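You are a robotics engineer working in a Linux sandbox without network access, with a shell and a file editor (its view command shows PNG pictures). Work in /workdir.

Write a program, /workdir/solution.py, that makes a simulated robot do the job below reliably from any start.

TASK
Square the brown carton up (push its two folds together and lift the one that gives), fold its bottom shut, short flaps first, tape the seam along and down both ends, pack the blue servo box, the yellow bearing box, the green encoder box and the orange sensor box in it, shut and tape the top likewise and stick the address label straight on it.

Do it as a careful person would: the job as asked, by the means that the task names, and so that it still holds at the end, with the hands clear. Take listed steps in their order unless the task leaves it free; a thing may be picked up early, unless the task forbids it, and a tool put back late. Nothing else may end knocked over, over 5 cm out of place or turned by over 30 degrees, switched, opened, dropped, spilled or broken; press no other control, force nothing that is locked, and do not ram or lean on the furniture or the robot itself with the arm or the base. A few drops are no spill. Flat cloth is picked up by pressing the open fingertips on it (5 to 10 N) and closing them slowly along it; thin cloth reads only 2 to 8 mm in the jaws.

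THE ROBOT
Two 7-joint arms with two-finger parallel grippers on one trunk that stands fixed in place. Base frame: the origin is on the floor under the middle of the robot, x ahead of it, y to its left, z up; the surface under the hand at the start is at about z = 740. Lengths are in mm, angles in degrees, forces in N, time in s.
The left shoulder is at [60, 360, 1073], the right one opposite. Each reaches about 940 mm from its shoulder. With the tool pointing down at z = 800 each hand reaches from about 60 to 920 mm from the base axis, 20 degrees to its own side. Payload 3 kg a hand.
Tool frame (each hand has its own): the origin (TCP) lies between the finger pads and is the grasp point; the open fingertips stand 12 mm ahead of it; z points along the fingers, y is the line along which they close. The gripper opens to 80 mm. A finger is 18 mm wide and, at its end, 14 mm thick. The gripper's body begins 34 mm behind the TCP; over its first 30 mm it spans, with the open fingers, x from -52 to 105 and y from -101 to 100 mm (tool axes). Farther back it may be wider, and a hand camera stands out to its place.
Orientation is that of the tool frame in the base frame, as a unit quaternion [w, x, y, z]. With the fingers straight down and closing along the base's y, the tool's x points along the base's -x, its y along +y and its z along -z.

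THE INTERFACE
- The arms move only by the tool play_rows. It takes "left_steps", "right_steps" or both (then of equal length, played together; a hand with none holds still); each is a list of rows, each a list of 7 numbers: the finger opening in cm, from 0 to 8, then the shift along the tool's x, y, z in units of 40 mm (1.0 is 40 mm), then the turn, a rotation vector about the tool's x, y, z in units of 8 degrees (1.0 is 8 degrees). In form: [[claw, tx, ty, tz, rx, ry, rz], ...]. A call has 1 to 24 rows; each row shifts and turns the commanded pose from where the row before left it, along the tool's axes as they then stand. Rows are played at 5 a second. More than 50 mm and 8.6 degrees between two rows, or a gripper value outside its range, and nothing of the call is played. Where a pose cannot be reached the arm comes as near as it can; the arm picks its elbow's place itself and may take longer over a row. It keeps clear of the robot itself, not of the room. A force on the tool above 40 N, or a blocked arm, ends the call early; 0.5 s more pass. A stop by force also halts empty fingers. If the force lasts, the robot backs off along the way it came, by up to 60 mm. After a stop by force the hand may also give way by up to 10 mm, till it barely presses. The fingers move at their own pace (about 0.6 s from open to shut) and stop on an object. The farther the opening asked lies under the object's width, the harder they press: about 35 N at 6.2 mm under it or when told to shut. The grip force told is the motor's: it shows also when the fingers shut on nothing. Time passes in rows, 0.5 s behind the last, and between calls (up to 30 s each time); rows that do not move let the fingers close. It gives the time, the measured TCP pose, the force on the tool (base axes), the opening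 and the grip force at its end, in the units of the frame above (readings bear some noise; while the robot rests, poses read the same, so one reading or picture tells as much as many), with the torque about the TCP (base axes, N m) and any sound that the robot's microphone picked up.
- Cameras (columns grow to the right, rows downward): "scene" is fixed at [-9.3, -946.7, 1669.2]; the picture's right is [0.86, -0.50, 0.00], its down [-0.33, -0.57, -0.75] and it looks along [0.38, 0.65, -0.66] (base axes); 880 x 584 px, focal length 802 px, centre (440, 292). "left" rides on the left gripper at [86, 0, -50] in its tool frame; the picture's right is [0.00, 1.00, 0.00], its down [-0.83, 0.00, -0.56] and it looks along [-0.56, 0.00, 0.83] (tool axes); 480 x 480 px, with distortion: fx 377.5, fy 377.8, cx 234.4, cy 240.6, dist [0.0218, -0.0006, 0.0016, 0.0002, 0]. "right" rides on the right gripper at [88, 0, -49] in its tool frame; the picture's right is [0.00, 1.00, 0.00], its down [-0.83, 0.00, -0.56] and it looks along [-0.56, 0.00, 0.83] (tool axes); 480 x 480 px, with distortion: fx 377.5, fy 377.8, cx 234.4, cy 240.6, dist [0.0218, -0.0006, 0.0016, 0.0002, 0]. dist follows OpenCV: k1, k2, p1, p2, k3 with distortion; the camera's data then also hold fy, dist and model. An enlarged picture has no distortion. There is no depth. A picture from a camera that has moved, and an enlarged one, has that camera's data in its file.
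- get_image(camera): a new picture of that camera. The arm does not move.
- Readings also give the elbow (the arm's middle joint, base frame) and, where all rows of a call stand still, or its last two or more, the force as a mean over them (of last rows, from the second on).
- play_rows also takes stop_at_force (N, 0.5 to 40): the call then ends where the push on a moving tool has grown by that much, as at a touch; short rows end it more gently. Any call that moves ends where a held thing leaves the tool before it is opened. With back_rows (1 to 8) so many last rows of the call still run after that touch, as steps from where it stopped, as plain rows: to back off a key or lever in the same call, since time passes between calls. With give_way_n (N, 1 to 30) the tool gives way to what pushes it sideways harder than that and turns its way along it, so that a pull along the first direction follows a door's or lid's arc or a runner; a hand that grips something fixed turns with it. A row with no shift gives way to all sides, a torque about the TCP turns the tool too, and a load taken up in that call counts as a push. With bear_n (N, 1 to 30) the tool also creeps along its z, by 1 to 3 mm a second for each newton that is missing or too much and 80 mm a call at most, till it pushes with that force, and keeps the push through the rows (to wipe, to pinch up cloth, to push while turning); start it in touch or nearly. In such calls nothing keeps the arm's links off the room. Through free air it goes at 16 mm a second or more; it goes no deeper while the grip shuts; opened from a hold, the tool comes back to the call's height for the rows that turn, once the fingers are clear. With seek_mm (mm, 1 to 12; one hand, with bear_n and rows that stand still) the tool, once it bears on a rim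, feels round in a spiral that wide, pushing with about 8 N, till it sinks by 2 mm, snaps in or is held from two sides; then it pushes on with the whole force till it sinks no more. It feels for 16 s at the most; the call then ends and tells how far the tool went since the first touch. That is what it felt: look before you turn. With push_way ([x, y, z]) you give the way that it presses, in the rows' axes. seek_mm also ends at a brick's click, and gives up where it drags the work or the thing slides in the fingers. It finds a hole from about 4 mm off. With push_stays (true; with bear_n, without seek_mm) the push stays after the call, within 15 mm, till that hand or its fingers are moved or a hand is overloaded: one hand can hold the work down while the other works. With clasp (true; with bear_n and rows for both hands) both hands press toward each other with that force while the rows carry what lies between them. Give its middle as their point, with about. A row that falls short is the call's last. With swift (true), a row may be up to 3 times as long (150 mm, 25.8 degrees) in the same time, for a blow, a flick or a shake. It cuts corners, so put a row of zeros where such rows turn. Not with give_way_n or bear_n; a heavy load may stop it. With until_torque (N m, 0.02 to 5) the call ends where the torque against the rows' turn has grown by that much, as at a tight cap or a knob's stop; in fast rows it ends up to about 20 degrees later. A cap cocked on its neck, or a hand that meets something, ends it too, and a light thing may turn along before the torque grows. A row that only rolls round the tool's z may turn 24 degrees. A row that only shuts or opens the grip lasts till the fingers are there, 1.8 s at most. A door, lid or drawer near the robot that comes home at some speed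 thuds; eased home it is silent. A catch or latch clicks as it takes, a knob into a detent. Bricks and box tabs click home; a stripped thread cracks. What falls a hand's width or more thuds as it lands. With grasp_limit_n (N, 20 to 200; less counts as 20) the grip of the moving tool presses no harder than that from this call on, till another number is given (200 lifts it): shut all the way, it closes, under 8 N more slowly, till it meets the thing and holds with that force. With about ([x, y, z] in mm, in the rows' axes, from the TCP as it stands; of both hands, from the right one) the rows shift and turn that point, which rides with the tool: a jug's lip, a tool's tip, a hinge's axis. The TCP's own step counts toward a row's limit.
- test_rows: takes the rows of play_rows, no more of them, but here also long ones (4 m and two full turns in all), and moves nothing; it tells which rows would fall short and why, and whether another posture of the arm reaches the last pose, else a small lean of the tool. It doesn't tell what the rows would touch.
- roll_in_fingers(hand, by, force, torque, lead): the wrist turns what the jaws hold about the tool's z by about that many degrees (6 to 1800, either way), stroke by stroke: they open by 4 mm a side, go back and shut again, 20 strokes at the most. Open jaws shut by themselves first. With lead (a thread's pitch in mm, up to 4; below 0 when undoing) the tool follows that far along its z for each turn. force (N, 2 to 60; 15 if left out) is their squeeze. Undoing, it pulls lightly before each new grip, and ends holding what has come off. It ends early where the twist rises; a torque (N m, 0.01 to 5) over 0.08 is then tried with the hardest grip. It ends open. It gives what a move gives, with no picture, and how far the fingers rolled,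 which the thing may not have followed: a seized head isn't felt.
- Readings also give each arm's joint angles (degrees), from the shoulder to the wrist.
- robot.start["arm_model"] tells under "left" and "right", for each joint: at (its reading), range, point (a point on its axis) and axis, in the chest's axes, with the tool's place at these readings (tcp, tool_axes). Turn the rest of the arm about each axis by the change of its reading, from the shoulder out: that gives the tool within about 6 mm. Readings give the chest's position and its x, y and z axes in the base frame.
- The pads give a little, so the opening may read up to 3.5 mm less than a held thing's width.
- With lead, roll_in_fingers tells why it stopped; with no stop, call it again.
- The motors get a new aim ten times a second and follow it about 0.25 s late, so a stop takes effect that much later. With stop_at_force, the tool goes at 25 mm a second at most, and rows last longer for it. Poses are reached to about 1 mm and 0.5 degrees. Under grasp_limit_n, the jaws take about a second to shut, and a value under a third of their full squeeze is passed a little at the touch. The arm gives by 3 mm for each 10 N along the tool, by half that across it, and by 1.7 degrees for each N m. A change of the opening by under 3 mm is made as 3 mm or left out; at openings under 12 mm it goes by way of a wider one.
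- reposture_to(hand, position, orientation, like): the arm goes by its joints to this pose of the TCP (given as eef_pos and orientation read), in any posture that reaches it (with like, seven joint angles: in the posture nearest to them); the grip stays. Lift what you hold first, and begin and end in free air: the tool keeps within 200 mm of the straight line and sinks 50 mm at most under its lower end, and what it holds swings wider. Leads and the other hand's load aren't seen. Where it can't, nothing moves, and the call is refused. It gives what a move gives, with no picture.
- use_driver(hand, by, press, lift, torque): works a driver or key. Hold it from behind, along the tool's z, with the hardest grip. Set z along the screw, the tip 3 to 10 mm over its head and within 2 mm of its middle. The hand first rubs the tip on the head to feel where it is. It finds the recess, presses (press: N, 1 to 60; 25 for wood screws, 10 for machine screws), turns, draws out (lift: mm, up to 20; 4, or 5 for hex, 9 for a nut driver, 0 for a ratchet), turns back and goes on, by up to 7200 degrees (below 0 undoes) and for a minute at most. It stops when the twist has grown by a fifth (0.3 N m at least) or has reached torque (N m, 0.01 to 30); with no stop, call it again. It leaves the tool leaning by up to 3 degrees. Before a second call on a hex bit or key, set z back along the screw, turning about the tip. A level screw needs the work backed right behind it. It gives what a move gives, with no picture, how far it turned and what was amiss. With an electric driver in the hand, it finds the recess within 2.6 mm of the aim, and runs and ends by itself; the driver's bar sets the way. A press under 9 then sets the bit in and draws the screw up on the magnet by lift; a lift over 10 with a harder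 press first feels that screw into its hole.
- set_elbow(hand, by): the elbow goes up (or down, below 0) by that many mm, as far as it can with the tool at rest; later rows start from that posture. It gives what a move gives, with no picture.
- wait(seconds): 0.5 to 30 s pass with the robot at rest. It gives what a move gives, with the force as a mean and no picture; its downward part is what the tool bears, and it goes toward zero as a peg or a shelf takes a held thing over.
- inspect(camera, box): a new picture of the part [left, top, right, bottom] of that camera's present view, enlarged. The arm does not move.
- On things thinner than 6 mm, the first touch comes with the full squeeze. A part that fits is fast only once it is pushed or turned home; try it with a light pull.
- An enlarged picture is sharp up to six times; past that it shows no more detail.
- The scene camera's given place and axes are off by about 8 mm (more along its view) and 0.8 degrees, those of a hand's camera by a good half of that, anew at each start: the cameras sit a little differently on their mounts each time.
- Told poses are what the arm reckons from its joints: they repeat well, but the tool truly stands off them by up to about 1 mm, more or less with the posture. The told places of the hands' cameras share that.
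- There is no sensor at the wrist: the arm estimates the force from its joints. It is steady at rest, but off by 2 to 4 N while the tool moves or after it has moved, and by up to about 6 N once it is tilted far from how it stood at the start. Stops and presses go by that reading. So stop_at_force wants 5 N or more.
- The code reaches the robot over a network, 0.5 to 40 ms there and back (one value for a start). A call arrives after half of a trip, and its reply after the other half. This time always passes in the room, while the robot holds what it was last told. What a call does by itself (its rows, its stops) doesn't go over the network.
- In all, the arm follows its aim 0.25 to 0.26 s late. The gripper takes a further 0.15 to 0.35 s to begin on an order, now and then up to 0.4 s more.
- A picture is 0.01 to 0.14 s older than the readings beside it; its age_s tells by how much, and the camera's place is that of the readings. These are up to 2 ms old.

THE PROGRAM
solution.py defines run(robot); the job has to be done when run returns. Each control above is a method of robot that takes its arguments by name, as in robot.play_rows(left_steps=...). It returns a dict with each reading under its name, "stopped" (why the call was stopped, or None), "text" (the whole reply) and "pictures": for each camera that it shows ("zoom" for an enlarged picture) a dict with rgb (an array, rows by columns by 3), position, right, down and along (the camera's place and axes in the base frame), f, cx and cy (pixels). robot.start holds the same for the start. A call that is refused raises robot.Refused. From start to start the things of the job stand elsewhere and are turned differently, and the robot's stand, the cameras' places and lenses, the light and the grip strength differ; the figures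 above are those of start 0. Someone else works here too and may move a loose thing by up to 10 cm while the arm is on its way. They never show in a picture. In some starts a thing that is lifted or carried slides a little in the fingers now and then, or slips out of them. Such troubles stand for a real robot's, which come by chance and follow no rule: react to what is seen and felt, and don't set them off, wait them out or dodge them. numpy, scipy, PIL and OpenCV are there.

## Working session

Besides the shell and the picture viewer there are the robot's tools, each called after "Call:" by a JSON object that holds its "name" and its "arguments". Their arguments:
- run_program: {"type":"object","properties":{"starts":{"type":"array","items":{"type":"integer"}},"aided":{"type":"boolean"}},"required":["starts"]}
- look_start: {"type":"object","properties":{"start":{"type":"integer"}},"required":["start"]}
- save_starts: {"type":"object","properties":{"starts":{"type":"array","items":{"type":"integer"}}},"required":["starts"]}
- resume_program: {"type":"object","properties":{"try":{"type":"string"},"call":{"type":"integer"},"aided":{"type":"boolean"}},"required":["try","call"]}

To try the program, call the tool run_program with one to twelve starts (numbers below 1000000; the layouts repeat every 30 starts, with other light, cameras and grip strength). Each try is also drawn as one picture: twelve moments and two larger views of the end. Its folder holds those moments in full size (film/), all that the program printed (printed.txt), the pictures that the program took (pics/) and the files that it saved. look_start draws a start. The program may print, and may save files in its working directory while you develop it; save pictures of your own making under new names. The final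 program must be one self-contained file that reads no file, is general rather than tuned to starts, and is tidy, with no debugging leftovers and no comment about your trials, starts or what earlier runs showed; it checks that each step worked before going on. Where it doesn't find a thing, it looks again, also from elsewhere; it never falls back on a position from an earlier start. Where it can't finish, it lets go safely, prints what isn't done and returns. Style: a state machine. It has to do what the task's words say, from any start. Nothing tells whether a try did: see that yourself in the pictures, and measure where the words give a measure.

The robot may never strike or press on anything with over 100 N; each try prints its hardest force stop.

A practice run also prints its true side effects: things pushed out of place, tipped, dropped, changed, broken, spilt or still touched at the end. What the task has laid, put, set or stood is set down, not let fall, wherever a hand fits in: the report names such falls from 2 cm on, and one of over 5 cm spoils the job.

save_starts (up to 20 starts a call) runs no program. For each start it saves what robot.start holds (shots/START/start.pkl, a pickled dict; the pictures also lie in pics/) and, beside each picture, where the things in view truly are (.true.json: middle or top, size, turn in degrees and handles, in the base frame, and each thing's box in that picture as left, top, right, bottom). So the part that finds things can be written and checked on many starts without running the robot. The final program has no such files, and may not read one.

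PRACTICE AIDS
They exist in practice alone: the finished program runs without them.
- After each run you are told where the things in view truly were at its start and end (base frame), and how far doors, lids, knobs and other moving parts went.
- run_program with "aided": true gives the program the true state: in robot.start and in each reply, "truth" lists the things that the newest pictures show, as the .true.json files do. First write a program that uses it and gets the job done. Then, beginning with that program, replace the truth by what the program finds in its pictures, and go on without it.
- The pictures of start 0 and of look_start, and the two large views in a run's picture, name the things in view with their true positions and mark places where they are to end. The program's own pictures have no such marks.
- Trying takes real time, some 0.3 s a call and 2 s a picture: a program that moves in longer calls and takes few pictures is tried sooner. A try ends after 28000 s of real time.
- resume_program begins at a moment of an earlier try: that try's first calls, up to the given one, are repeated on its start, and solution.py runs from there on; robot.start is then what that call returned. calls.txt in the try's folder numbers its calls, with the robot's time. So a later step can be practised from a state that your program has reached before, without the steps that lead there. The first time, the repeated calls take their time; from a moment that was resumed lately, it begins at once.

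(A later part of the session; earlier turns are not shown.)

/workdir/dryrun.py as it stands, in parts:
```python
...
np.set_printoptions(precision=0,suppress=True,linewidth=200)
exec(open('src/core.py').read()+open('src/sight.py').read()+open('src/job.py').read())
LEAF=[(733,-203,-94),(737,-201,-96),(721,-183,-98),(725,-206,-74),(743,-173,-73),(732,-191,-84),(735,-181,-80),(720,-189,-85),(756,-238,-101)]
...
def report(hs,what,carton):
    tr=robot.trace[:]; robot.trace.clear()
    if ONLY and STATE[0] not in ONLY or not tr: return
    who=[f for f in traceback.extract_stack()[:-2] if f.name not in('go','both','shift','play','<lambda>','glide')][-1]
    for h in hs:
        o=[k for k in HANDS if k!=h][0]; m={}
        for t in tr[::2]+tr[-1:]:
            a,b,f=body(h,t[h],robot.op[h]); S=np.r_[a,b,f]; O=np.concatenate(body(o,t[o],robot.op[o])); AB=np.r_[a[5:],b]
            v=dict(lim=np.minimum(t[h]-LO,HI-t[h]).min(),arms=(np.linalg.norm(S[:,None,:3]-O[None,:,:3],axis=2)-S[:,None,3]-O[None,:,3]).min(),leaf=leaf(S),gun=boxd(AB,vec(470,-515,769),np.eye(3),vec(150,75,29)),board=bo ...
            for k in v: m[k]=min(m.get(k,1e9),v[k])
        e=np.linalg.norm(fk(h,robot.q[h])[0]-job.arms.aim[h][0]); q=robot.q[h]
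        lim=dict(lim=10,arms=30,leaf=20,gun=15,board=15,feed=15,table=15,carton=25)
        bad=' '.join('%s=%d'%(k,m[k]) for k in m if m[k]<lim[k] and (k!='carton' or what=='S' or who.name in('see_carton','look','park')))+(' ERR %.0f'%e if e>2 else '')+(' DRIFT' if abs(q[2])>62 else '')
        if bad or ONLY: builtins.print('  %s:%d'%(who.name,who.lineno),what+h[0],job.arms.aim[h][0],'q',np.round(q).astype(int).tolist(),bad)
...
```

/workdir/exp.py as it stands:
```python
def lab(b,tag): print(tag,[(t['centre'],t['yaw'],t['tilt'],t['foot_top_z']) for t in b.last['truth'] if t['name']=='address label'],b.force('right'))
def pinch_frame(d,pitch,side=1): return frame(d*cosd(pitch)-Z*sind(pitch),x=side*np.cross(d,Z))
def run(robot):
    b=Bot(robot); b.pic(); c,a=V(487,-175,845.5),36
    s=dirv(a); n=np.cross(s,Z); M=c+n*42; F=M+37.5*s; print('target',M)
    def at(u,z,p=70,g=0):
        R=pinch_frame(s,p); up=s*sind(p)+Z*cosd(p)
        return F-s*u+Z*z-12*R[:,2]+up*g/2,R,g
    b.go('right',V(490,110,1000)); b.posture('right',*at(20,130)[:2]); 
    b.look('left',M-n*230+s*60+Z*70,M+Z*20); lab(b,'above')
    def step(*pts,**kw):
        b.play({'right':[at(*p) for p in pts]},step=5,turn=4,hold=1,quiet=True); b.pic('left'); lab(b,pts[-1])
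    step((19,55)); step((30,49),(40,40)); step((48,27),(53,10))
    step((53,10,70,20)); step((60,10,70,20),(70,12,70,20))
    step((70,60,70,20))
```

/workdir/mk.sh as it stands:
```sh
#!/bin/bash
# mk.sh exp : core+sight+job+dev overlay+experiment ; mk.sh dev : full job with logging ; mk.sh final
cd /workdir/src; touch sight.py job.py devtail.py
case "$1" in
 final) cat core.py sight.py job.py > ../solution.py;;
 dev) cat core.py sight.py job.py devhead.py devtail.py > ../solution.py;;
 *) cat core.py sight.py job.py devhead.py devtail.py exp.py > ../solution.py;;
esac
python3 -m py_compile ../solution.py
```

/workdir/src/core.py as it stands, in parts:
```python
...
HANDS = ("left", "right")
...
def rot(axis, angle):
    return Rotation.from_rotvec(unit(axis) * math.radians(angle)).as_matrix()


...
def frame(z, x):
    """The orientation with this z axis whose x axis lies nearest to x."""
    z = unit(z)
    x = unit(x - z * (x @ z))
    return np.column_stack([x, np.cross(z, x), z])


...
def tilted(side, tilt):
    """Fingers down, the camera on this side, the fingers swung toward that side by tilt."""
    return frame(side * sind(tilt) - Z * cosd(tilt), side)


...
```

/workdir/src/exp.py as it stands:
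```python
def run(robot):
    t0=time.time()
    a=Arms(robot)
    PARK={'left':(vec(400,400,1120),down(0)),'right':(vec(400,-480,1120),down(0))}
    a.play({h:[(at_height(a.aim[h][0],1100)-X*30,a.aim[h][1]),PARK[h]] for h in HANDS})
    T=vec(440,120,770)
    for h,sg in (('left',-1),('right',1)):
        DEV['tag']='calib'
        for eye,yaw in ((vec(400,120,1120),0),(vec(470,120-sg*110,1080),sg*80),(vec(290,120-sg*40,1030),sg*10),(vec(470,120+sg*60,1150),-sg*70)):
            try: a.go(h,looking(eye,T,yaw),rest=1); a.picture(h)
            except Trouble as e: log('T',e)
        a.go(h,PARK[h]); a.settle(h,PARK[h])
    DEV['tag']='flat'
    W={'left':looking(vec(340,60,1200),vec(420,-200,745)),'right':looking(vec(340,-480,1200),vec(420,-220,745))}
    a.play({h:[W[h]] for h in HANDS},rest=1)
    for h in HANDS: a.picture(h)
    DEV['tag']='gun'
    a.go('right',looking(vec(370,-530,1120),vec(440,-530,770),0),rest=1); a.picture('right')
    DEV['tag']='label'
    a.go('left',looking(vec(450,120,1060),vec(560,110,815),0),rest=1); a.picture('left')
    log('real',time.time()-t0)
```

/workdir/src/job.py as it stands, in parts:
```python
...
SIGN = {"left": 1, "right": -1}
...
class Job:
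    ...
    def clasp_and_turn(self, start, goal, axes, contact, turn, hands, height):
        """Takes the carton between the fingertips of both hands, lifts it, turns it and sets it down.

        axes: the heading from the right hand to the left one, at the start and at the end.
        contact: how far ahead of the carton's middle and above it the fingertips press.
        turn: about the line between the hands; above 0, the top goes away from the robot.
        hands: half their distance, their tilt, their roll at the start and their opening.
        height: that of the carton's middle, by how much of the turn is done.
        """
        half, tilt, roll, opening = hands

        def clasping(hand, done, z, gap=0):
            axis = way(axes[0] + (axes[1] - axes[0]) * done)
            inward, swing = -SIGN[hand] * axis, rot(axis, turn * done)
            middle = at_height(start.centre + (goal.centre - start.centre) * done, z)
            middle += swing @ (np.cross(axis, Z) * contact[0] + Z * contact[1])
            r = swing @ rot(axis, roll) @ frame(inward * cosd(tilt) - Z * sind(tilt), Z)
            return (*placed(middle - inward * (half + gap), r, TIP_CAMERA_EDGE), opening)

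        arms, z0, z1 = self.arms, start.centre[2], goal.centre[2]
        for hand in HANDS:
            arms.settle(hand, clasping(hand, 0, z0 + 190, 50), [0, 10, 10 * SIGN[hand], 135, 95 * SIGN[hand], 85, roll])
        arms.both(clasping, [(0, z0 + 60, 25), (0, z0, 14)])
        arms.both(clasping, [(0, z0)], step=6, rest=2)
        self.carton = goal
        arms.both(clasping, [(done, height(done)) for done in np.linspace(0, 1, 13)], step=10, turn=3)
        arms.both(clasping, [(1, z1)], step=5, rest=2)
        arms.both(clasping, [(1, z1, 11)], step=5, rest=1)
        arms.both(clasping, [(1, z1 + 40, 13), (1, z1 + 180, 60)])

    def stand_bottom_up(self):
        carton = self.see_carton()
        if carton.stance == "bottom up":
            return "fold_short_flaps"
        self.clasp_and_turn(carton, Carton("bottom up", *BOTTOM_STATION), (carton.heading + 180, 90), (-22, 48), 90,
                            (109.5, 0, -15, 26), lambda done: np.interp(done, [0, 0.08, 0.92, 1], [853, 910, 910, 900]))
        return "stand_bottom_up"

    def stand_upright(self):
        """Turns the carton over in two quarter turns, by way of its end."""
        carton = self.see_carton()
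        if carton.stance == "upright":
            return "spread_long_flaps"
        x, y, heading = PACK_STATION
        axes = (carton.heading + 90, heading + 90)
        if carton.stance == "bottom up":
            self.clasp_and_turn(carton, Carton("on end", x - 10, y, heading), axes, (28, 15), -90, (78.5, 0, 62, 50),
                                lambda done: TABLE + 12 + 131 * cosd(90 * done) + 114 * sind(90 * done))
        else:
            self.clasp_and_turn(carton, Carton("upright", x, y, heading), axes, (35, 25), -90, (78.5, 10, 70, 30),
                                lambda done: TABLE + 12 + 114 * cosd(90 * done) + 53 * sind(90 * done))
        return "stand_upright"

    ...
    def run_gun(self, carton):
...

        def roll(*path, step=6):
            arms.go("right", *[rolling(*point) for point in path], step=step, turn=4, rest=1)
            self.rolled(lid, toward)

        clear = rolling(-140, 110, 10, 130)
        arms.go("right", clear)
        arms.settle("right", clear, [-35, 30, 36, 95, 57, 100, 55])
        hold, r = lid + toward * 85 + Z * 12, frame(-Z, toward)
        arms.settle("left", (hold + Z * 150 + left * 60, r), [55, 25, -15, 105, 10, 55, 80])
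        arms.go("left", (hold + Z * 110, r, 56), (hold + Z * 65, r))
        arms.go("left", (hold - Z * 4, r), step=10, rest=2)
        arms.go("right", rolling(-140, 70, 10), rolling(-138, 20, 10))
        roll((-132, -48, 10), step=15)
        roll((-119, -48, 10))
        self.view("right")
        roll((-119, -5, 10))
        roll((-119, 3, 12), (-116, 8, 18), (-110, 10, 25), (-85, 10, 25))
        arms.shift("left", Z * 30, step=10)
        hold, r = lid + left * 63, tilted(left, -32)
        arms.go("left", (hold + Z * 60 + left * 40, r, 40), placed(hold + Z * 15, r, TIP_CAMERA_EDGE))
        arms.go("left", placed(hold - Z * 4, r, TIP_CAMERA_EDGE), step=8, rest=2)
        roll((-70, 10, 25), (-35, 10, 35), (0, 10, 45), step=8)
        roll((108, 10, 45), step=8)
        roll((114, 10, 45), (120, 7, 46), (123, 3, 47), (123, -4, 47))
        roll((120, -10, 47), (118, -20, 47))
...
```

```bash
cd /workdir && python3 - <<'E'
p='src/job.py'; s=open(p).read()
s=s.replace("half, tilt, roll, opening = hands","half, tilts, roll, opening = hands")
s=s.replace('''            inward, swing = -SIGN[hand] * axis, rot(axis, turn * done)
''','''            inward, swing, tilt = -SIGN[hand] * axis, rot(axis, turn * done), tilts[HANDS.index(hand)]
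''')
s=s.replace("(109.5, 0, -15, 26)","(109.5, (0, 0), -15, 26)").replace("(78.5, 0, 62, 50)","(78.5, (11, 0), 65, 50)").replace("(78.5, 10, 70, 30)","(78.5, (10, 10), 70, 30)")
s=s.replace("their tilt, their roll","their tilts, their roll")
open(p,'w').write(s)
E
python3 dryrun.py stand_upright,pack | cut -c1-150 | grep -v '^=='
```

```text
  clasp_and_turn:534 Sl [ 395.  -46. 1073.] q [21, -15, 25, 151, 148, 50, 92] 
  clasp_and_turn:534 Sr [ 543. -287. 1072.] q [-21, 26, 9, 104, 55, 121, 107] 
  clasp_and_turn:535 l [415. -76. 883.] q [19, 24, 22, 143, 151, 68, 65] board=6
  clasp_and_turn:535 r [ 524. -256.  882.] q [-17, 44, 8, 105, 50, 107, 92] leaf=-3
  clasp_and_turn:536 l [422. -88. 883.] q [19, 25, 23, 140, 151, 66, 65] board=6
  clasp_and_turn:536 r [ 517. -244.  882.] q [-16, 43, 8, 107, 51, 106, 92] leaf=-4
  clasp_and_turn:538 l [ 418. -113.  888.] q [26, 25, 16, 133, 129, 60, -12] board=13
  clasp_and_turn:538 r [ 419. -296.  886.] q [-30, 24, 7, 143, 66, 92, -12] leaf=0
  clasp_and_turn:539 l [ 418. -113.  876.] q [26, 27, 16, 132, 129, 60, -13] 
  clasp_and_turn:539 r [ 419. -296.  874.] q [-30, 26, 7, 143, 66, 92, -13] 
  clasp_and_turn:540 l [ 418. -102.  876.] q [25, 26, 15, 134, 128, 61, -13] 
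  clasp_and_turn:540 r [ 419. -306.  874.] q [-31, 27, 6, 142, 65, 92, -13] 
  clasp_and_turn:541 l [ 418.  -53. 1056.] q [22, -6, 16, 144, 119, 56, 12] 
  clasp_and_turn:541 r [ 419. -356. 1054.] q [-35, -1, 2, 144, 62, 109, 7] 
  see_carton:421 Sl [ 383.   -9. 1179.] q [37, -21, 8, 128, 13, 60, -37] 
  see_carton:421 Sr [ 477. -401. 1179.] q [17, -24, -24, 125, 5, 82, -110] 
  clasp_and_turn:534 Sl [ 459.  -63. 1067.] q [10, 7, 20, 132, 102, 72, 110] lim=8
  clasp_and_turn:534 Sr [ 459. -347. 1067.] q [-12, 5, -15, 133, 60, 112, 105] 
  clasp_and_turn:535 l [459. -99. 877.] q [14, 36, 19, 122, 104, 69, 90] board=12 feed=11
  clasp_and_turn:535 r [ 459. -311.  877.] q [-10, 30, -11, 130, 63, 101, 85] 
  clasp_and_turn:536 l [ 459. -113.  877.] q [15, 37, 20, 120, 105, 68, 90] 
  clasp_and_turn:536 r [ 459. -297.  877.] q [-9, 30, -10, 131, 65, 100, 85] 
  clasp_and_turn:538 l [ 417. -113.  834.] q [24, 34, 17, 129, 127, 62, -12] 
  clasp_and_turn:538 r [ 417. -297.  834.] q [-14, 27, -7, 145, 73, 86, -12] gun=12
  clasp_and_turn:539 l [ 417. -113.  821.] q [24, 36, 17, 128, 127, 63, -13] board=7
  clasp_and_turn:539 r [ 417. -297.  821.] q [-14, 29, -6, 143, 73, 86, -14] gun=0
  clasp_and_turn:540 l [ 417. -102.  821.] q [23, 36, 16, 129, 126, 63, -13] board=7
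  clasp_and_turn:540 r [ 417. -308.  821.] q [-15, 29, -7, 143, 72, 86, -13] gun=0
  clasp_and_turn:541 l [ 417.  -53. 1001.] q [18, 3, 19, 144, 120, 60, 8] 
  clasp_and_turn:541 r [ 417. -357. 1001.] q [-18, -1, -13, 148, 61, 96, 8] 
  see_carton:421 Sl [ 393.   -9. 1133.] q [36, -18, 9, 132, 13, 54, -38] 
  see_carton:421 Sr [ 487. -401. 1133.] q [15, -21, -23, 130, 5, 75, -111] 
  park:412 l [ 400.  450. 1120.] q [-4, -38, -9, 146, -6, 71, -9] 
  park:413 Sl [ 400.  450. 1120.] q [0, -38, -12, 146, -8, 72, -8] 
  pack_box:772 Sr [ 420.  140. 1018.] q [34, 21, 20, 98, 6, 72, 50] 
  pack_box:779 r [434. 178. 845.] q [39, 36, 23, 109, -74, 44, -63] 
  pack_box:780 r [434. 178. 785.] q [41, 43, 20, 105, -80, 42, -57] 
  pack_box:782 r [434. 178. 845.] q [39, 36, 23, 109, -74, 44, -63] 
  pack_box:787 r [ 440. -244.  980.] q [19, -8, 10, 143, -31, 67, -43] 
  pack_box:788 r [ 440. -244.  784.] q [19, 21, 7, 141, -49, 47, -21] 
  pack_box:790 r [ 440. -244.  990.] q [19, -9, 11, 142, -31, 69, -44] 
  look:408 r [ 424. -234. 1063.] q [22, -29, 0, 149, -8, 59, -63] 
  park:412 l [ 400.  450. 1120.] q [-1, -38, -12, 146, -8, 72, -8] 
  park:413 Sl [ 400.  450. 1120.] q [0, -38, -12, 146, -8, 72, -8] 
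  pack_box:772 Sr [ 420.  140. 1018.] q [34, 21, 20, 98, 6, 72, 50] 
  pack_box:779 r [431.  84. 837.] q [33, 27, 20, 125, -82, 36, -56] 
  pack_box:780 r [431.  84. 777.] q [35, 35, 18, 121, -91, 36, -48] board=8
  pack_box:782 r [431.  84. 837.] q [33, 27, 20, 125, -82, 36, -56] board=8
  pack_box:787 r [ 440. -244.  980.] q [18, -8, 11, 143, -31, 67, -43] 
  pack_box:788 r [ 440. -244.  816.] q [17, 15, 9, 143, -46, 50, -25] 
  pack_box:790 r [ 440. -244.  990.] q [18, -9, 12, 142, -31, 68, -44] 
  look:408 r [ 424. -234. 1063.] q [21, -29, 1, 149, -8, 59, -64] 
  park:412 r [ 430. -520. 1120.] q [-10, -28, -11, 139, -6, 69, -18] 
  park:413 Sr [ 430. -520. 1120.] q [-9, -28, -12, 139, -6, 69, -18] 
  pack_box:772 Sl [ 420.  140. 1018.] q [18, -10, 10, 136, 10, 69, 23] 
  pack_box:779 l [350. 181. 839.] q [17, 10, 9, 145, 14, 59, 13] 
  pack_box:780 l [350. 181. 779.] q [17, 20, 8, 143, 14, 50, 12] board=10
  pack_box:782 l [350. 181. 839.] q [17, 10, 9, 145, 14, 59, 13] board=10
  pack_box:787 l [ 440. -166.  980.] q [47, 47, 22, 63, -30, 106, -23] 
  pack_box:788 l [ 440. -166.  778.] q [48, 62, 18, 65, -32, 88, -18] 
  pack_box:790 l [ 440. -166.  990.] q [49, 46, 19, 62, -28, 106, -24] 
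  look:408 l [ 424. -176. 1063.] q [36, 22, 26, 92, -16, 73, -24] 
  park:412 r [ 430. -520. 1120.] q [-9, -28, -12, 139, -6, 69, -18] 
  park:413 Sr [ 430. -520. 1120.] q [-9, -28, -12, 139, -6, 69, -18] 
  pack_box:772 Sl [ 420.  140. 1018.] q [18, -10, 10, 136, 10, 69, 23] 
  pack_box:779 l [346.  87. 841.] q [22, 16, 14, 137, 18, 59, 21] 
  pack_box:780 l [346.  87. 781.] q [23, 25, 13, 135, 17, 52, 20] board=12
  pack_box:782 l [346.  87. 841.] q [22, 16, 14, 137, 18, 59, 21] board=12
  pack_box:787 l [ 440. -166.  980.] q [47, 47, 22, 62, -30, 106, -23] 
  pack_box:788 l [ 440. -166.  814.] q [47, 59, 19, 67, -32, 91, -18] 
  pack_box:790 l [ 440. -166.  990.] q [48, 46, 20, 62, -29, 106, -24] 
  look:408 l [ 424. -176. 1063.] q [35, 22, 27, 92, -17, 73, -24] 
t=633
```

```bash
cd /workdir && ./mk.sh dev
```

```text
(no output)
```

Call:
{"name": "run_program", "arguments": {"starts": [1,2,3], "aided": true}}

```text
start 1: the program ran to its end; ended at 419 s after 215 calls; force stops 0; side effects: sp gun is still touched; picture: runs/052_start1/film.png
truly, at the start (base frame, mm): blue servo box middle [455.0, 186.0, 769.0], turned -109.0 degrees; brown carton inside top [394.0, -100.0, 823.0], turned -112.0 degrees; yellow bearing box middle [424.0, 96.0, 763.0], turned -109.0 degrees; green encoder box middle [374.0, 214.0, 766.0], turned -109.0 degrees; orange sensor box middle [343.0, 124.0, 767.0], turned -109.0 degrees; address label middle [578.0, 95.0, 815.0], turned -78.0 degrees; carton leaflet middle [759.0, -204.0, 873.0], turned -88.0 degrees; brown carton back top flap middle [461.0, -299.0, 751.0], turned to 0.0 degrees (shut 90.0, open 0.0); label feeder middle [623.0, 104.0, 777.0], turned -78.0 degrees; brown carton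 right top flap middle [447.0, -326.0, 745.0], turned to -0.0 degrees (shut 90.0, open 0.0); brown carton front top flap middle [520.0, -151.0, 742.0], turned to 0.0 degrees (shut 90.0, open 0.0); brown carton left top flap middle [528.0, -121.0, 748.0], turned to 0.0 degrees (shut 90.0, open 0.0); brown carton back wall middle [377.0, -265.0, 751.0], turned to 178.0 degrees (shut 90.0, open 0.0); brown carton right wall middle [365.0, -294.0, 745.0], turned to 2.0 degrees (shut 90.0, open 0.0); brown carton left wall middle [447.0, -89.0, 748.0], turned to 2.0 degrees (shut 90.0, open 0.0); red tape gun middle [425.0, -512.0, 769.0], turned 3.0 degrees
truly, at the end (base frame, mm): brown carton middle [502.0, -230.0, 871.0], turned -180.0 degrees; blue servo box middle [455.0, 186.0, 769.0], turned -109.0 degrees; yellow bearing box middle [424.0, 96.0, 763.0], turned -109.0 degrees; green encoder box middle [374.0, 214.0, 766.0], turned -109.0 degrees; orange sensor box middle [343.0, 124.0, 767.0], turned -109.0 degrees; address label middle [578.0, 95.0, 815.0], turned -78.0 degrees; red tape gun middle [580.0, -280.0, 1091.0], turned 56.0 degrees; brown carton right bottom flap middle [431.0, -312.0, 920.0], turned to 87.4 degrees (shut 90.0, open 0.0); brown carton back bottom flap middle [502.0, -362.0, 947.0], turned to 52.4 degrees (shut 90.0, open 0.0); brown carton front bottom flap middle [502.0, -263.0, 947.0], turned to 52.9 degrees (shut 90.0, open 0.0); brown carton right wall middle [391.0, -312.0, 871.0], turned to 89.9 degrees (shut 90.0, open 0.0); brown carton left bottom flap middle [574.0, -312.0, 920.0], turned to 87.4 degrees (shut 90.0, open 0.0); brown carton back wall middle [502.0, -394.0, 871.0], turned to 90.1 degrees (shut 90.0, open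 0.0); brown carton right top flap middle [391.0, -312.0, 784.0], turned to -0.0 degrees (shut 90.0, open 0.0); brown carton back top flap middle [502.0, -393.0, 780.0], turned to 0.6 degrees (shut 90.0, open 0.0); brown carton front top flap middle [502.0, -231.0, 780.0], turned to 1.2 degrees (shut 90.0, open 0.0)
truly, parts that move: brown carton back top flap turns from 90 (shut) to 0 (open) degrees: 0 at the start, -0.2 to 0.7 on the way, 0.6 at the end; brown carton right top flap turns from 90 (shut) to 0 (open) degrees: -0 at the start, -0 to -0 on the way, -0 at the end; brown carton front top flap turns from 90 (shut) to 0 (open) degrees: 0 at the start, 0 to 1.2 on the way, 1.2 at the end; brown carton left top flap turns from 90 (shut) to 0 (open) degrees: 0 at the start, 0 to 0 on the way, -0 at the end; brown carton back wall turns from 90 (shut) to 0 (open) degrees: 178 at the start, 45 to 178 on the way, 90.1 at the end; brown carton right wall turns from 90 (shut) to 0 (open) degrees: 2 at the start, 2 to 135 on the way, 89.9 at the end; brown carton left wall turns from 90 (shut) to 0 (open) degrees: 2 at the start, 2 to 135 on the way, 89.9 at the end; brown carton left bottom flap turns from 90 (shut) to 0 (open) degrees: 0 at the start, 0 to 140.5 on the way, 87.4 at the end
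tape: right hand out of reach, approached as far as the arm can: row 17 (row 17: the arm would meet the other arm; short by 5.0 mm and 0.0 degrees)
tape: right hand out of reach, approached as far as the arm can: row 17 (row 17: the arm would meet the other arm; short by 5.0 mm and 0.0 degrees)
tape: right hand out of reach, approached as far as the arm can: row 17 (row 17: the arm would meet the other arm; short by 5.0 mm and 0.0 degrees)
tape: right hand out of reach, approached as far as the arm can: row 17 (row 17: the arm would meet the other arm; short by 5.0 mm and 0.0 degrees)
tape: right hand out of reach, approached as far as the arm can: row 17 (row 17: the arm would meet the other arm; short by 4.0 mm and 0.0 degrees)
Not done: 'tape' (bottom of the carton) and all that follows it.

start 2: the program ran to its end; ended at 333 s after 173 calls; force stops 0; side effects: sp gun is still touched; picture: runs/052_start2/film.png
truly, at the start (base frame, mm): blue servo box middle [434.0, 182.0, 769.0], turned -94.0 degrees; brown carton inside top [379.0, -100.0, 823.0], turned -102.0 degrees; yellow bearing box middle [427.0, 88.0, 763.0], turned -94.0 degrees; green encoder box middle [348.0, 189.0, 766.0], turned -94.0 degrees; orange sensor box middle [341.0, 94.0, 767.0], turned -94.0 degrees; address label middle [558.0, 108.0, 815.0], turned -100.0 degrees; label feeder middle [603.0, 100.0, 777.0], turned -100.0 degrees; picking board middle [383.0, 141.0, 744.0], turned -94.0 degrees; brown carton left top flap middle [514.0, -97.0, 748.0], turned to 0.0 degrees (shut 90.0, open 0.0); brown carton front top flap middle [512.0, -127.0, 742.0], turned to 0.0 degrees (shut 90.0, open 0.0); brown carton back top flap middle [480.0, -284.0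, 751.0], turned to 0.0 degrees (shut 90.0, open 0.0); brown carton left wall middle [428.0, -79.0, 748.0], turned to 2.0 degrees (shut 90.0, open 0.0); brown carton back wall middle [390.0, -265.0, 751.0], turned to 178.0 degrees (shut 90.0, open 0.0); brown carton right top flap middle [470.0, -312.0, 745.0], turned to -0.0 degrees (shut 90.0, open 0.0); carton leaflet middle [753.0, -222.0, 873.0], turned -101.0 degrees; red hose plug middle [447.0, 492.0, 756.0], turned 0.0 degrees
truly, at the end (base frame, mm): brown carton middle [465.0, -200.0, 871.0], turned -158.0 degrees; blue servo box middle [434.0, 182.0, 769.0], turned -94.0 degrees; yellow bearing box middle [427.0, 88.0, 763.0], turned -94.0 degrees; green encoder box middle [348.0, 189.0, 766.0], turned -94.0 degrees; orange sensor box middle [341.0, 94.0, 767.0], turned -94.0 degrees; address label middle [558.0, 108.0, 815.0], turned -100.0 degrees; red tape gun middle [558.0, -216.0, 1092.0], turned 78.0 degrees; brown carton back bottom flap middle [514.0, -322.0, 947.0], turned to 52.9 degrees (shut 90.0, open 0.0); brown carton front bottom flap middle [477.0, -230.0, 947.0], turned to 53.1 degrees (shut 90.0, open 0.0); brown carton left bottom flap middle [562.0, -249.0, 920.0], turned to 87.5 degrees (shut 90.0, open 0.0); brown carton right bottom flap middle [430.0, -302.0, 920.0], turned to 87.4 degrees (shut 90.0, open 0.0); brown carton left wall middle [599.0, -234.0, 871.0], turned to 89.8 degrees (shut 90.0, open 0.0); brown carton back wall middle [526.0, -352.0, 871.0], turned to 90.2 degrees (shut 90.0, open 0.0); brown carton right wall middle [392.0, -318.0, 871.0], turned to 89.8 degrees (shut 90.0, open 0.0); brown carton left top flap middle [599.0, -234.0, 784.0], turned to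 -0.0 degrees (shut 90.0, open 0.0); brown carton front top flap middle [465.0, -200.0, 780.0], turned to 1.0 degrees (shut 90.0, open 0.0)
truly, parts that move: brown carton left top flap turns from 90 (shut) to 0 (open) degrees: 0 at the start, 0 to 0 on the way, -0 at the end; brown carton front top flap turns from 90 (shut) to 0 (open) degrees: 0 at the start, -1.2 to 1 on the way, 1 at the end; brown carton back top flap turns from 90 (shut) to 0 (open) degrees: 0 at the start, -0.5 to 1.6 on the way, 1.1 at the end; brown carton left wall turns from 90 (shut) to 0 (open) degrees: 2 at the start, 2 to 135 on the way, 89.8 at the end; brown carton back wall turns from 90 (shut) to 0 (open) degrees: 178 at the start, 45 to 178 on the way, 90.2 at the end; brown carton right top flap turns from 90 (shut) to 0 (open) degrees: -0 at the start, -0 to -0 on the way, -0 at the end; brown carton right wall turns from 90 (shut) to 0 (open) degrees: 2 at the start, 2 to 135 on the way, 89.8 at the end; brown carton left bottom flap turns from 90 (shut) to 0 (open) degrees: 0 at the start, 0 to 143.3 on the way, 87.5 at the end
tape: right hand out of reach, approached as far as the arm can: row 17 (row 17: the arm would meet the other arm; short by 5.0 mm and 0.0 degrees)
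tape: right hand out of reach, approached as far as the arm can: row 17 (row 17: the arm would meet the other arm; short by 5.0 mm and 0.0 degrees)
tape: right hand out of reach, approached as far as the arm can: row 17 (row 17: the arm would meet the other arm; short by 5.0 mm and 0.0 degrees)
tape: it found no way there; nothing moved
tape: it found no way there; nothing moved
Not done: 'tape' (bottom of the carton) and all that follows it.

start 3: the program crashed; ended at 281 s after 144 calls; force stops 0; side effects: sp gun on the floor; picture: runs/052_start3/film.png
truly, at the start (base frame, mm): blue servo box middle [427.0, 158.0, 769.0], turned -92.0 degrees; brown carton inside top [424.0, -148.0, 823.0], turned -76.0 degrees; yellow bearing box middle [423.0, 63.0, 763.0], turned -92.0 degrees; green encoder box middle [341.0, 162.0, 766.0], turned -92.0 degrees; orange sensor box middle [338.0, 67.0, 767.0], turned -92.0 degrees; address label middle [533.0, 117.0, 815.0], turned -97.0 degrees; brown carton back wall middle [506.0, -292.0, 751.0], turned to 178.0 degrees (shut 90.0, open 0.0); brown carton right wall middle [513.0, -322.0, 745.0], turned to 2.0 degrees (shut 90.0, open 0.0); brown carton back bottom flap middle [417.0, -315.0, 751.0], turned to 0.0 degrees (shut 90.0, open 0.0); brown carton back top flap middle [594.0, -270.0, 751.0], turned to 0.0 degrees (shut 90.0, open 0.0); brown carton right bottom flap middle [428.0, -343.0, 745.0], turned to -0.0 degrees (shut 90.0, open 0.0); brown carton right top flap middle [598.0, -301.0, 745.0], turned to -0.0 degrees (shut 90.0, open 0.0); label feeder middle [578.0, 112.0, 777.0], turned -97.0 degrees; brown carton left wall middle [460.0, -108.0, 748.0], turned to 2.0 degrees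 (shut 90.0, open 0.0); brown carton front bottom flap middle [378.0, -160.0, 742.0], turned to 0.0 degrees (shut 90.0, open 0.0); brown carton front top flap middle [556.0, -115.0, 742.0], turned to 0.0 degrees (shut 90.0, open 0.0)
truly, at the end (base frame, mm): brown carton middle [411.0, -110.0, 871.0], turned -148.0 degrees; blue servo box middle [427.0, 158.0, 769.0], turned -92.0 degrees; yellow bearing box middle [423.0, 63.0, 763.0], turned -92.0 degrees; green encoder box middle [341.0, 162.0, 766.0], turned -92.0 degrees; orange sensor box middle [338.0, 67.0, 767.0], turned -92.0 degrees; address label middle [533.0, 117.0, 815.0], turned -97.0 degrees; brown carton front bottom flap middle [428.0, -137.0, 947.0], turned to 53.2 degrees (shut 90.0, open 0.0); brown carton back bottom flap middle [479.0, -222.0, 947.0], turned to 53.2 degrees (shut 90.0, open 0.0); brown carton left bottom flap middle [514.0, -142.0, 920.0], turned to 87.5 degrees (shut 90.0, open 0.0); brown carton back wall middle [496.0, -249.0, 871.0], turned to 90.2 degrees (shut 90.0, open 0.0); brown carton right bottom flap middle [393.0, -217.0, 920.0], turned to 87.5 degrees (shut 90.0, open 0.0); brown carton right wall middle [358.0, -238.0, 871.0], turned to 89.8 degrees (shut 90.0, open 0.0); brown carton left wall middle [549.0, -121.0, 871.0], turned to 89.8 degrees (shut 90.0, open 0.0); brown carton back top flap middle [496.0, -249.0, 780.0], turned to 1.3 degrees (shut 90.0, open 0.0); brown carton right top flap middle [358.0, -238.0, 784.0], turned to -0.0 degrees (shut 90.0, open 0.0); brown carton front top flap middle [411.0, -110.0, 780.0], turned to 1.0 degrees (shut 90.0, open 0.0)
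truly, parts that move: brown carton back wall turns from 90 (shut) to 0 (open) degrees: 178 at the start, 45 to 178 on the way, 90.2 at the end; brown carton right wall turns from 90 (shut) to 0 (open) degrees: 2 at the start, 2 to 135 on the way, 89.8 at the end; brown carton back bottom flap turns from 90 (shut) to 0 (open) degrees: 0 at the start, -0.1 to 90.3 on the way, 53.2 at the end; brown carton back top flap turns from 90 (shut) to 0 (open) degrees: 0 at the start, 0 to 2 on the way, 1.3 at the end; brown carton right bottom flap turns from 90 (shut) to 0 (open) degrees: -0 at the start, -0 to 143.7 on the way, 87.5 at the end; brown carton right top flap turns from 90 (shut) to 0 (open) degrees: -0 at the start, -0 to -0 on the way, -0 at the end; brown carton left wall turns from 90 (shut) to 0 (open) degrees: 2 at the start, 2 to 135 on the way, 89.8 at the end; brown carton front bottom flap turns from 90 (shut) to 0 (open) degrees: 0 at the start, 0 to 90.3 on the way, 53.2 at the end
tape: right hand out of reach, approached as far as the arm can: row 17 (row 17: the arm would meet the other arm; short by 5.0 mm and 0.0 degrees)
tape: right hand out of reach, approached as far as the arm can: row 17 (row 17: the arm would meet the other arm; short by 5.0 mm and 0.0 degrees)
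Traceback (most recent call last):
  File "solution.py", line 903, in run
    try: globals().get('experiment',Job.run)(job)
         ~~~~~~~~~~~~~~~~~~~~~~~~~~~~~~~~~~~^^^^^
  File "solution.py", line 375, in run
    following = getattr(self, state)()
  File "solution.py", line 687, in tape
    self.take_gun()
    ~~~~~~~~~~~~~^^
  File "solution.py", line 698, in take_gun
    gun = find_gun(self.look("right", vec(360, -530, 1120), vec(430, -530, 770), 0))
  File "solution.py", line 949, in find_gun
    g=view.T['red tape gun']; log('  GUN',g['centre'],g['yaw'],g['handles']); return vec(*g['centre'])-93.5*way(g['yaw'])-17.5*way(g['yaw']+90),g['yaw']
      ~~~~~~^^^^^^^^^^^^^^^^
KeyError: 'red tape gun'
```

```bash
cd /workdir; d=runs/052_start1; awk '/^== #/{n++} n<=17' $d/log.txt | grep -E '^==|^  [A-Za-z?]|^   roller' | cut -c1-150 | sed 's/| seen None//' ; grep -n 'take_gun' $d/log.txt | head -1 | cut -d: -f1 | xargs -I{} tail -n +{} $d/log.txt | head -40 | cut -c1-170
```

```text
== #1 calibrate bottom t=0 heard: 
== #2 slide_flat bottom t=36 heard: 
  CARTON v10 guess lying 440.0 -210.0 h-90.0 s2.0 [0, 0, 0, 0] | true lying 406.1 -191.1 h-111.6 s2.0 [0, 0, 0, 0] 
== #3 slide_flat bottom t=53 heard: 
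  CARTON v12 guess lying 440.0 -210.0 h-90.0 s2.0 [0, 0, 0, 0] | true lying 436.4 -209.1 h-94.7 s2.0 [0, 0, 0, 0] 
== #4 square bottom t=58 heard: 
== #5 square bottom t=94 heard: 
  CARTON v14 guess lying 432.4 -258.5 h-94.7 s90.0 [0, 0, 0, 0] | true lying 431.0 -261.8 h-94.6 s91.8 [0, 0, 0, 0] 
== #6 stand_bottom_up bottom t=102 heard: 
== #7 stand_bottom_up bottom t=127 heard: 
  CARTON v16 guess bottom up 440.0 -213.0 h90.0 s90.0 [0, 0, 0, 0] | true bottom up 440.5 -213.5 h89.7 s90.0 [0, 0, 0, 0] 
== #8 fold_short_flaps bottom t=137 heard: 
== #9 fold_short_flaps bottom t=154 heard: 
  CARTON v18 guess bottom up 440.5 -213.5 h89.7 s90.0 [88, 88, 0, 0] | true bottom up 440.5 -213.0 h90.3 s90.0 [84, 85, 0, 0] 
== #10 steer bottom t=159 heard: 
== #11 steer bottom t=171 heard: 
  CARTON v20 guess bottom up 452.0 -178.0 h32.0 s90.0 [84, 85, 0, 0] | true bottom up 452.0 -179.0 h31.8 s90.0 [84, 85, 0, 0] 
== #12 fold_long_flaps bottom t=175 heard: 
== #13 fold_long_flaps bottom t=190 heard: 
  CARTON v22 guess bottom up 452.0 -179.0 h31.8 s90.0 [88, 88, 50, 50] | true bottom up 452.5 -179.5 h31.5 s90.0 [87, 87, 51, 52] 
== #14 tape bottom t=192 heard: 
  GUN [425.0, -512.0, 769.0] 3.0 [[333.0, -534.0, 769.0]]
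   roller -131.8 -48.5 F s -2.8 z -6.4 T 0.04 op 21.9 FL [-0.4  0.7  8.5] bbf=89.4 bw=90.2 fbf=89.8 lbf=89.7 rbf=89.7 rw=89.8
   roller -123.3 -47.8 F s -7.9 z -6.9 T 0.53 op 22.0 FL [-0.6  0.6  8.7] bbf=89.4 bw=90.2 fbf=89.9 lbf=89.7 rbf=89.7 rw=89.8
   roller -118.1 -5.3 F s -4.2 z -4.8 T 0.17 op 22.0 FL [-0.5  0.1  8.1] bbf=89.4 bw=90.1 fbf=89.9 lbf=89.7 rbf=89.7 rw=89.9
  ?? right hand out of reach, approached as far as the arm can row 17 (row 17: the arm would meet the other arm; short by 5.0 mm and 0.0 degrees)
== #15 tape bottom t=232 heard: 
  CARTON v27 guess bottom up 452.5 -179.5 h31.5 s90.0 [87, 87, 51, 52] | true bottom up 493.5 -254.0 h13.5 s90.0 [87, 87, 53, 52] 
  GUN [464.0, -512.0, 1002.0] 0.0 [[411.0, -530.0, 1079.0]]
  ?? heard thud
   roller -131.6 -48.1 F s -2.4 z -0.5 T 0.30 op 0.0 FL [-1.7  0.4  8.9] bbf=88.8 bw=90.1 fbf=89.2 ftf=0.7 lbf=89.7 rbf=89.7 rw=89.9
   roller -118.5 -48.5 F s -3.4 z -1.0 T 0.33 op 0.0 FL [-1.4  0.3  8.6] bbf=88.8 bw=90.1 fbf=89.3 ftf=0.7 lbf=89.7 rbf=89.7 rw=89.9
   roller -118.1 -5.3 F s -2.4 z -1.5 T 0.22 op 0.0 FL [-1.5  0.3  9. ] bbf=88.8 btf=0.6 bw=90.1 fbf=89.3 ftf=0.7 lbf=89.7 rbf=89.7 rw=89.9
  ?? right hand out of reach, approached as far as the arm can row 17 (row 17: the arm would meet the other arm; short by 5.0 mm and 0.0 degrees)
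== #16 tape bottom t=278 heard: thud
  CARTON v32 guess bottom up 493.5 -254.0 h13.5 s90.0 [87, 87, 53, 52] | true bottom up 493.0 -253.0 h13.4 s90.0 [87, 87, 53, 52] 
  GUN [385.0, -589.0, 769.0] -1.0 [[291.0, -604.0, 769.0]]
   roller -132.6 -47.8 F s -2.5 z -5.5 T 0.30 op 21.9 FL [-0.4 -0.1  9.3] bbf=88.8 btf=0.6 bw=90.1 fbf=89.2 lbf=89.7 rbf=89.7 rw=89.9
   roller -118.9 -48.7 F s -3.8 z -5.5 T 0.19 op 22.0 FL [-0.6 -0.8  9.1] bbf=88.8 btf=0.6 bw=90.1 fbf=89.2 lbf=89.7 rbf=89.7 rw=89.9
   roller -118.1 -5.3 F s -1.4 z -6.5 T -0.05 op 21.9 FL [-0.8 -0.3  9.2] bbf=88.8 btf=0.6 bw=90 fbf=89.2 lbf=89.7 rbf=89.7 rw=90
  ?? right hand out of reach, approached as far as the arm can row 17 (row 17: the arm would meet the other arm; short by 5.0 mm and 0.0 degrees)
== #17 tape bottom t=325 heard: 
  CARTON v37 guess bottom up 493.0 -253.0 h13.4 s90.0 [87, 87, 53, 52] | true bottom up 503.0 -313.0 h0.0 s90.0 [87, 87, 53, 52] 
  GUN [464.0, -513.0, 1001.0] 0.0 [[411.0, -530.0, 1079.0]]
  ?? heard thud
   roller -132.1 -47.9 F s -1.0 z -1.9 T 0.36 op 0.0 FL [0.4 1.  7.4] bbf=89.1 bw=90.1 fbf=89.4 ftf=1.1 lbf=89.7 rbf=89.7 rw=89.9
   roller -119.5 -48.1 F s -0.5 z -1.1 T 0.24 op 0.0 FL [0.6 1.  7.2] bbf=89.1 bw=90.1 fbf=89.4 ftf=1.1 lbf=89.7 rbf=89.7 rw=89.9
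   roller -118.8 -5.0 F s -1.9 z -2.1 T 0.27 op 0.0 FL [0.5 0.9 7.4] bbf=89.1 bw=90.1 fbf=89.4 ftf=1.1 lbf=89.7 rbf=89.7 rw=89.9
  ?? right hand out of reach, approached as far as the arm can row 17 (row 17: the arm would meet the other arm; short by 5.0 mm and 0.0 degrees)
199.0 take_gun:700 Sr [ 367 -533  989] e [0.1 0.1 0.1] F [-0.2  0.3 -0.1] op 70.2 q [-50, -34, 22, 165, 27, 42, -54]
200.3 take_gun:701 r [ 367 -533  814] e [-0.2 -0.2  1. ] F [-0.8  1.7  0.7] op 60.2 q [-43, 7, 23, 163, 57, 2, -80]
201.5 take_gun:702 r [ 367 -533  769] e [ 0.5  0.3 -0.1] F [-0.8  1.8 -0.6] op 60.2 q [-65, 25, 44, 158, 68, -13, -96]
203.2 take_gun:703 Gr [ 367 -533  769] e [ 0.6 -0.3 -0.2] F [-0.1  1.8 -0.1] op 22.0 q [-66, 25, 45, 158, 68, -14, -96]
206.5 take_gun:704 r [ 367 -533 1069] e [ 0.3 -0.2 -1.2] F [-0.7  1.7 -4.2] op 21.9 q [-49, -42, 16, 158, 20, 57, -49]
210.4 run_gun:729 r [ 639 -218 1237] e [-0.2 -0.3 -0.4] F [ 4.6  3.3 -4.8] op 21.9 q [-35, 32, 40, 78, 54, 111, 62]
211.2 run_gun:730 Sr [ 639 -218 1237] e [-0.3 -0.3 -0.6] F [ 4.5  3.2 -4.9] op 21.9 q [-35, 32, 40, 78, 54, 111, 62]
214.8 run_gun:732 Sl [ 349 -173 1086] e [-0.4 -0.2 -0.2] F [-0.9  0.7 -0.2] op 70.0 q [69, 9, -8, 104, 2, 66, 92]
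216.1 run_gun:733 l [ 380 -224 1001] e [ 0.3  0.1 -0.1] F [-1.   0.3 -0.9] op 56.0 q [67, 24, -7, 96, 3, 60, 91]
218.4 run_gun:734 l [ 380 -224  932] e [ 0.3 -0.8  4.4] F [-0.2  0.6  9. ] op 55.1 q [67, 28, -6, 99, 4, 52, 90]
220.2 run_gun:735 r [ 569 -108 1147] e [-0.1  0.4 -0.3] F [ 4.   2.8 -4.4] op 21.9 q [-32, 22, 42, 104, 59, 96, 49]
221.9 roll:725 r [ 564 -111 1079] e [ 0.2 -0.3 -0.5] F [ 2.   2.  -6.4] op 21.9 q [-30, 26, 40, 107, 56, 92, 43]
   roller -131.8 -48.5 F s -2.8 z -6.4 T 0.04 op 21.9 FL [-0.4  0.7  8.5] bbf=89.4 bw=90.2 fbf=89.8 lbf=89.7 rbf=89.7 rw=89.8
223.2 roll:725 r [ 553 -118 1079] e [1.2 0.3 0.1] F [ 6.3  4.8 -6.9] op 22.0 q [-31, 24, 40, 110, 57, 92, 41]
   roller -123.3 -47.8 F s -7.9 z -6.9 T 0.53 op 22.0 FL [-0.6  0.6  8.7] bbf=89.4 bw=90.2 fbf=89.9 lbf=89.7 rbf=89.7 rw=89.8
225.6 roll:725 r [ 553 -118 1122] e [-0.6  0.1 -0.3] F [ 2.8  3.4 -4.8] op 22.0 q [-32, 20, 41, 109, 58, 96, 45]
   roller -118.1 -5.3 F s -4.2 z -4.8 T 0.17 op 22.0 FL [-0.5  0.1  8.1] bbf=89.4 bw=90.1 fbf=89.9 lbf=89.7 rbf=89.7 rw=89.9
  ?? right hand out of reach, approached as far as the arm can row 17 (row 17: the arm would meet the other arm; short by 5.0 mm and 0.0 degrees)
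229.6 roll:725 r [ 487 -158 1129] e [0. 0. 0.] F [ 3.4  2.5 -6.3] op 21.9 q [-39, 5, 40, 123, 64, 104, 24]
231.5 recover:398 l [ 380 -224 1060] e [ 0.7  0.6 -0.5] F [-0.4  0.5 -1. ] op 56.0 q [66, 21, -6, 91, 2, 67, 91]
232.2 recover:398 r [ 487 -158 1129] e [0.1 0.1 0. ] F [ 2.9  2.7 -6.6] op 21.9 q [-39, 5, 40, 123, 64, 104, 24]
== #15 tape bottom t=232 heard: 
235.8 see_carton:421 Sl [ 405   16 1196] e [ 0.3 -0.   0. ] F [-2.9  0.2 -0.8] op 56.0 q [60, -22, -15, 126, 3, 62, -33]
239.9 see_carton:421 Sr [ 500 -375 1196] e [-0.1 -0.2  0. ] F [-0.7  2.  -3.7] op 21.9 q [55, -33, -50, 120, -9, 84, -92]
  CARTON v27 guess bottom up 452.5 -179.5 h31.5 s90.0 [87, 87, 51, 52] | true bottom up 493.5 -254.0 h13.5 s90.0 [87, 87, 53, 52] | seen None
243.5 look:408 r [ 433 -530 1051] e [-0.3  0.  -0.4] F [ 1.4  1.5 -5.3] op 22.0 q [20, -20, -40, 136, -17, 74, -10]
  GUN [464.0, -512.0, 1002.0] 0.0 [[411.0, -530.0, 1079.0]]
246.5 take_gun:700 Sr [ 406 -530 1222] e [-0.7 -0.3  0. ] F [ 0.  -1.2 -4.2] op 21.9 q [-56, -40, 20, 133, 20, 78, -42]
  ?? heard thud
247.8 take_gun:701 r [ 406 -530 1047] e [-0.3  0.3  0.5] F [-0.1  0.7 -0.6] op 60.0 q [-54, -35, 26, 155, 26, 51, -47]
249.0 take_gun:702 r [ 406 -530 1002] e [-0.2 -0.2  0.5] F [-1.1  2.   2.2] op 60.0 q [-53, -30, 28, 159, 27, 43, -47]
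250.5 take_gun:703 Gr [ 406 -530 1002] e [-0.2 -0.2  0.4] F [-1.2  1.7  1.9] op 0.0 q [-53, -30, 28, 159, 27, 43, -47]
253.2 take_gun:704 r [ 406 -530 1302] e [-0.3 -0.1 -0.8] F [-1.2  0.6 -0.2] op 0.0 q [-57, -37, 18, 120, 18, 88, -41]
256.6 run_gun:729 r [ 659 -348 1237] e [-0.2 -0.2 -0.8] F [ 2.6  2.9 -1.5] op 0.0 q [-48, 28, 39, 83, 57, 107, 61]
257.6 run_gun:730 Sr [ 659 -348 1237] e [-0.4 -0.  -0.1] F [ 2.3  3.6 -0.6] op 0.0 q [-44, 26, 33, 83, 60, 108, 60]
260.8 run_gun:732 Sl [ 397 -215 1086] e [-0.5 -0.  -0.2] F [1.1 0.5 0.3] op 56.0 q [63, 21, -4, 88, 2, 71, 72]
261.9 run_gun:733 l [ 411 -274 1001] e [-0.4  0.   0.8] F [-1.6  1.2  0. ] op 56.0 q [63, 36, -3, 77, 2, 67, 73]
264.3 run_gun:734 l [ 411 -274  932] e [ 0.8 -0.9  4.8] F [-1.3 -0.4  9.4] op 55.4 q [64, 39, -5, 81, 4, 59, 72]
266.0 run_gun:735 r [ 626 -222 1147] e [-0.4 -0.6 -0.1] F [ 1.   2.6 -1. ] op 0.0 q [-38, 19, 35, 105, 64, 93, 48]
267.7 roll:725 r [ 621 -224 1079] e [ 0.2 -0.3 -0.1] F [ 2.1  1.4 -0.5] op 0.0 q [-36, 23, 34, 109, 62, 90, 42]
```

```bash
cd /workdir && python3 - <<'E'
p='src/job.py'; s=open(p).read()
s=s.replace("hold, r = lid + toward * 85 + Z * 12, frame(-Z, toward)","hold, r = lid + toward * 92 + Z * 12, tilted(toward, -8)")
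s=s.replace("roll((-119, 3, 12), (-116, 8, 18), (-110, 10, 25), (-85, 10, 25))","roll((-119, 3, 12), (-116, 8, 18), (-110, 10, 23), (-95, 10, 23))")
open(p,'w').write(s)
E
sed -i 's/lim=dict(lim=10,arms=30/lim=dict(lim=10,arms=60/' dryrun.py; python3 dryrun.py tape | cut -c1-150 | grep -v '^==' | grep -E 'run_gun|roll'
```

```text
  run_gun:729 r [ 639. -215. 1237.] q [-44, 39, 57, 78, 44, 105, 66] 
  run_gun:730 Sr [ 639. -215. 1237.] q [-33, 32, 39, 77, 54, 111, 62] 
  run_gun:732 Sl [ 342. -176. 1086.] q [71, 10, -7, 104, -7, 68, 99] 
  run_gun:733 l [ 374. -227. 1001.] q [69, 25, -6, 95, -6, 61, 98] 
  run_gun:734 l [ 374. -227.  932.] q [69, 29, -6, 99, -6, 53, 99] 
  run_gun:735 r [ 568. -106. 1147.] q [-30, 21, 41, 104, 59, 97, 49] 
  roll:725 r [ 563. -109. 1079.] q [-28, 26, 39, 107, 56, 93, 43] arms=56
  roll:725 r [ 552. -116. 1079.] q [-29, 23, 39, 110, 57, 93, 41] arms=55
  roll:725 r [ 552. -116. 1122.] q [-29, 19, 38, 108, 59, 97, 45] arms=56
  roll:725 r [ 493. -152. 1131.] q [-35, 6, 36, 122, 64, 103, 26] arms=34
  run_gun:741 l [ 374. -227.  962.] q [69, 27, -6, 97, -6, 57, 99] arms=30
  run_gun:743 l [ 419. -126.  954.] q [47, 12, 8, 136, 13, 0, -16] arms=36
  run_gun:744 l [ 419. -126.  935.] q [46, 15, 10, 136, 14, -2, -17] 
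  roll:725 r [ 352. -240. 1099.] q [-38, -15, 23, 147, 58, 116, -11] 
  roll:725 r [ 261. -297. 1099.] q [-42, -26, 12, 157, 44, 125, -18] 
  roll:725 r [ 243. -308. 1081.] q [-42, -26, 10, 160, 40, 123, -23] 
  roll:725 r [ 248. -306. 1065.] q [-41, -23, 10, 160, 40, 120, -25] 
  roll:725 r [ 248. -306. 1025.] q [-40, -17, 10, 161, 39, 113, -28] 
  roll:725 r [ 238. -312. 1034.] q [-40, -19, 9, 162, 37, 115, -26] 
  run_gun:751 l [ 419. -126.  975.] q [48, 9, 7, 135, 12, 3, -15] 
  run_gun:752 l [ 366.  -41. 1075.] q [46, -18, 8, 150, 15, 17, -18] 
  roll:725 r [ 315. -263. 1207.] q [-38, -27, 16, 141, 55, 133, 32] 
  run_gun:729 r [ 639. -215. 1158.] q [-45, 42, 56, 85, 40, 101, 59] 
  run_gun:730 Sr [ 639. -215. 1158.] q [-33, 34, 37, 84, 51, 107, 54] 
  run_gun:732 Sl [ 342. -176. 1008.] q [72, 14, -8, 110, -7, 57, 100] 
  run_gun:733 l [ 374. -227.  922.] q [70, 30, -8, 99, -5, 52, 99] 
  run_gun:734 l [ 374. -227.  854.] q [70, 37, -7, 100, -5, 45, 99] 
  run_gun:735 r [ 568. -106. 1068.] q [-28, 28, 39, 106, 55, 91, 42] 
  roll:725 r [ 563. -109. 1000.] q [-25, 33, 36, 108, 53, 87, 37] 
  roll:725 r [ 552. -116. 1000.] q [-26, 31, 36, 111, 53, 88, 36] 
  roll:725 r [ 552. -116. 1043.] q [-27, 27, 36, 110, 56, 91, 38] 
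  roll:725 r [ 493. -152. 1053.] q [-33, 14, 36, 124, 60, 96, 19] arms=34
  run_gun:741 l [ 374. -227.  884.] q [70, 34, -8, 99, -5, 48, 99] arms=30
  run_gun:743 l [ 419. -126.  875.] q [46, 24, 0, 132, -41, -10, 30] arms=36
  run_gun:744 l [ 419. -126.  856.] q [50, 27, -4, 131, -39, -12, 29] 
  roll:725 r [ 352. -240. 1021.] q [-39, -4, 27, 149, 55, 105, -19] 
  roll:725 r [ 261. -297. 1021.] q [-44, -15, 17, 160, 42, 112, -27] 
  roll:725 r [ 243. -308. 1003.] q [-44, -13, 15, 162, 38, 110, -32] 
  roll:725 r [ 248. -306.  987.] q [-43, -9, 15, 162, 39, 106, -32] 
  roll:725 r [ 248. -306.  947.] q [-42, -1, 15, 161, 38, 99, -36] 
  roll:725 r [ 238. -312.  956.] q [-43, -4, 14, 162, 36, 101, -34] 
  run_gun:751 l [ 419. -126.  896.] q [39, 21, 7, 132, -40, -6, 28] 
  run_gun:752 l [366. -41. 996.] q [-78, 12, 123, 152, -36, 5, 20]  DRIFT
  roll:725 r [ 315. -263. 1128.] q [-36, -22, 17, 147, 51, 123, 24] 
```

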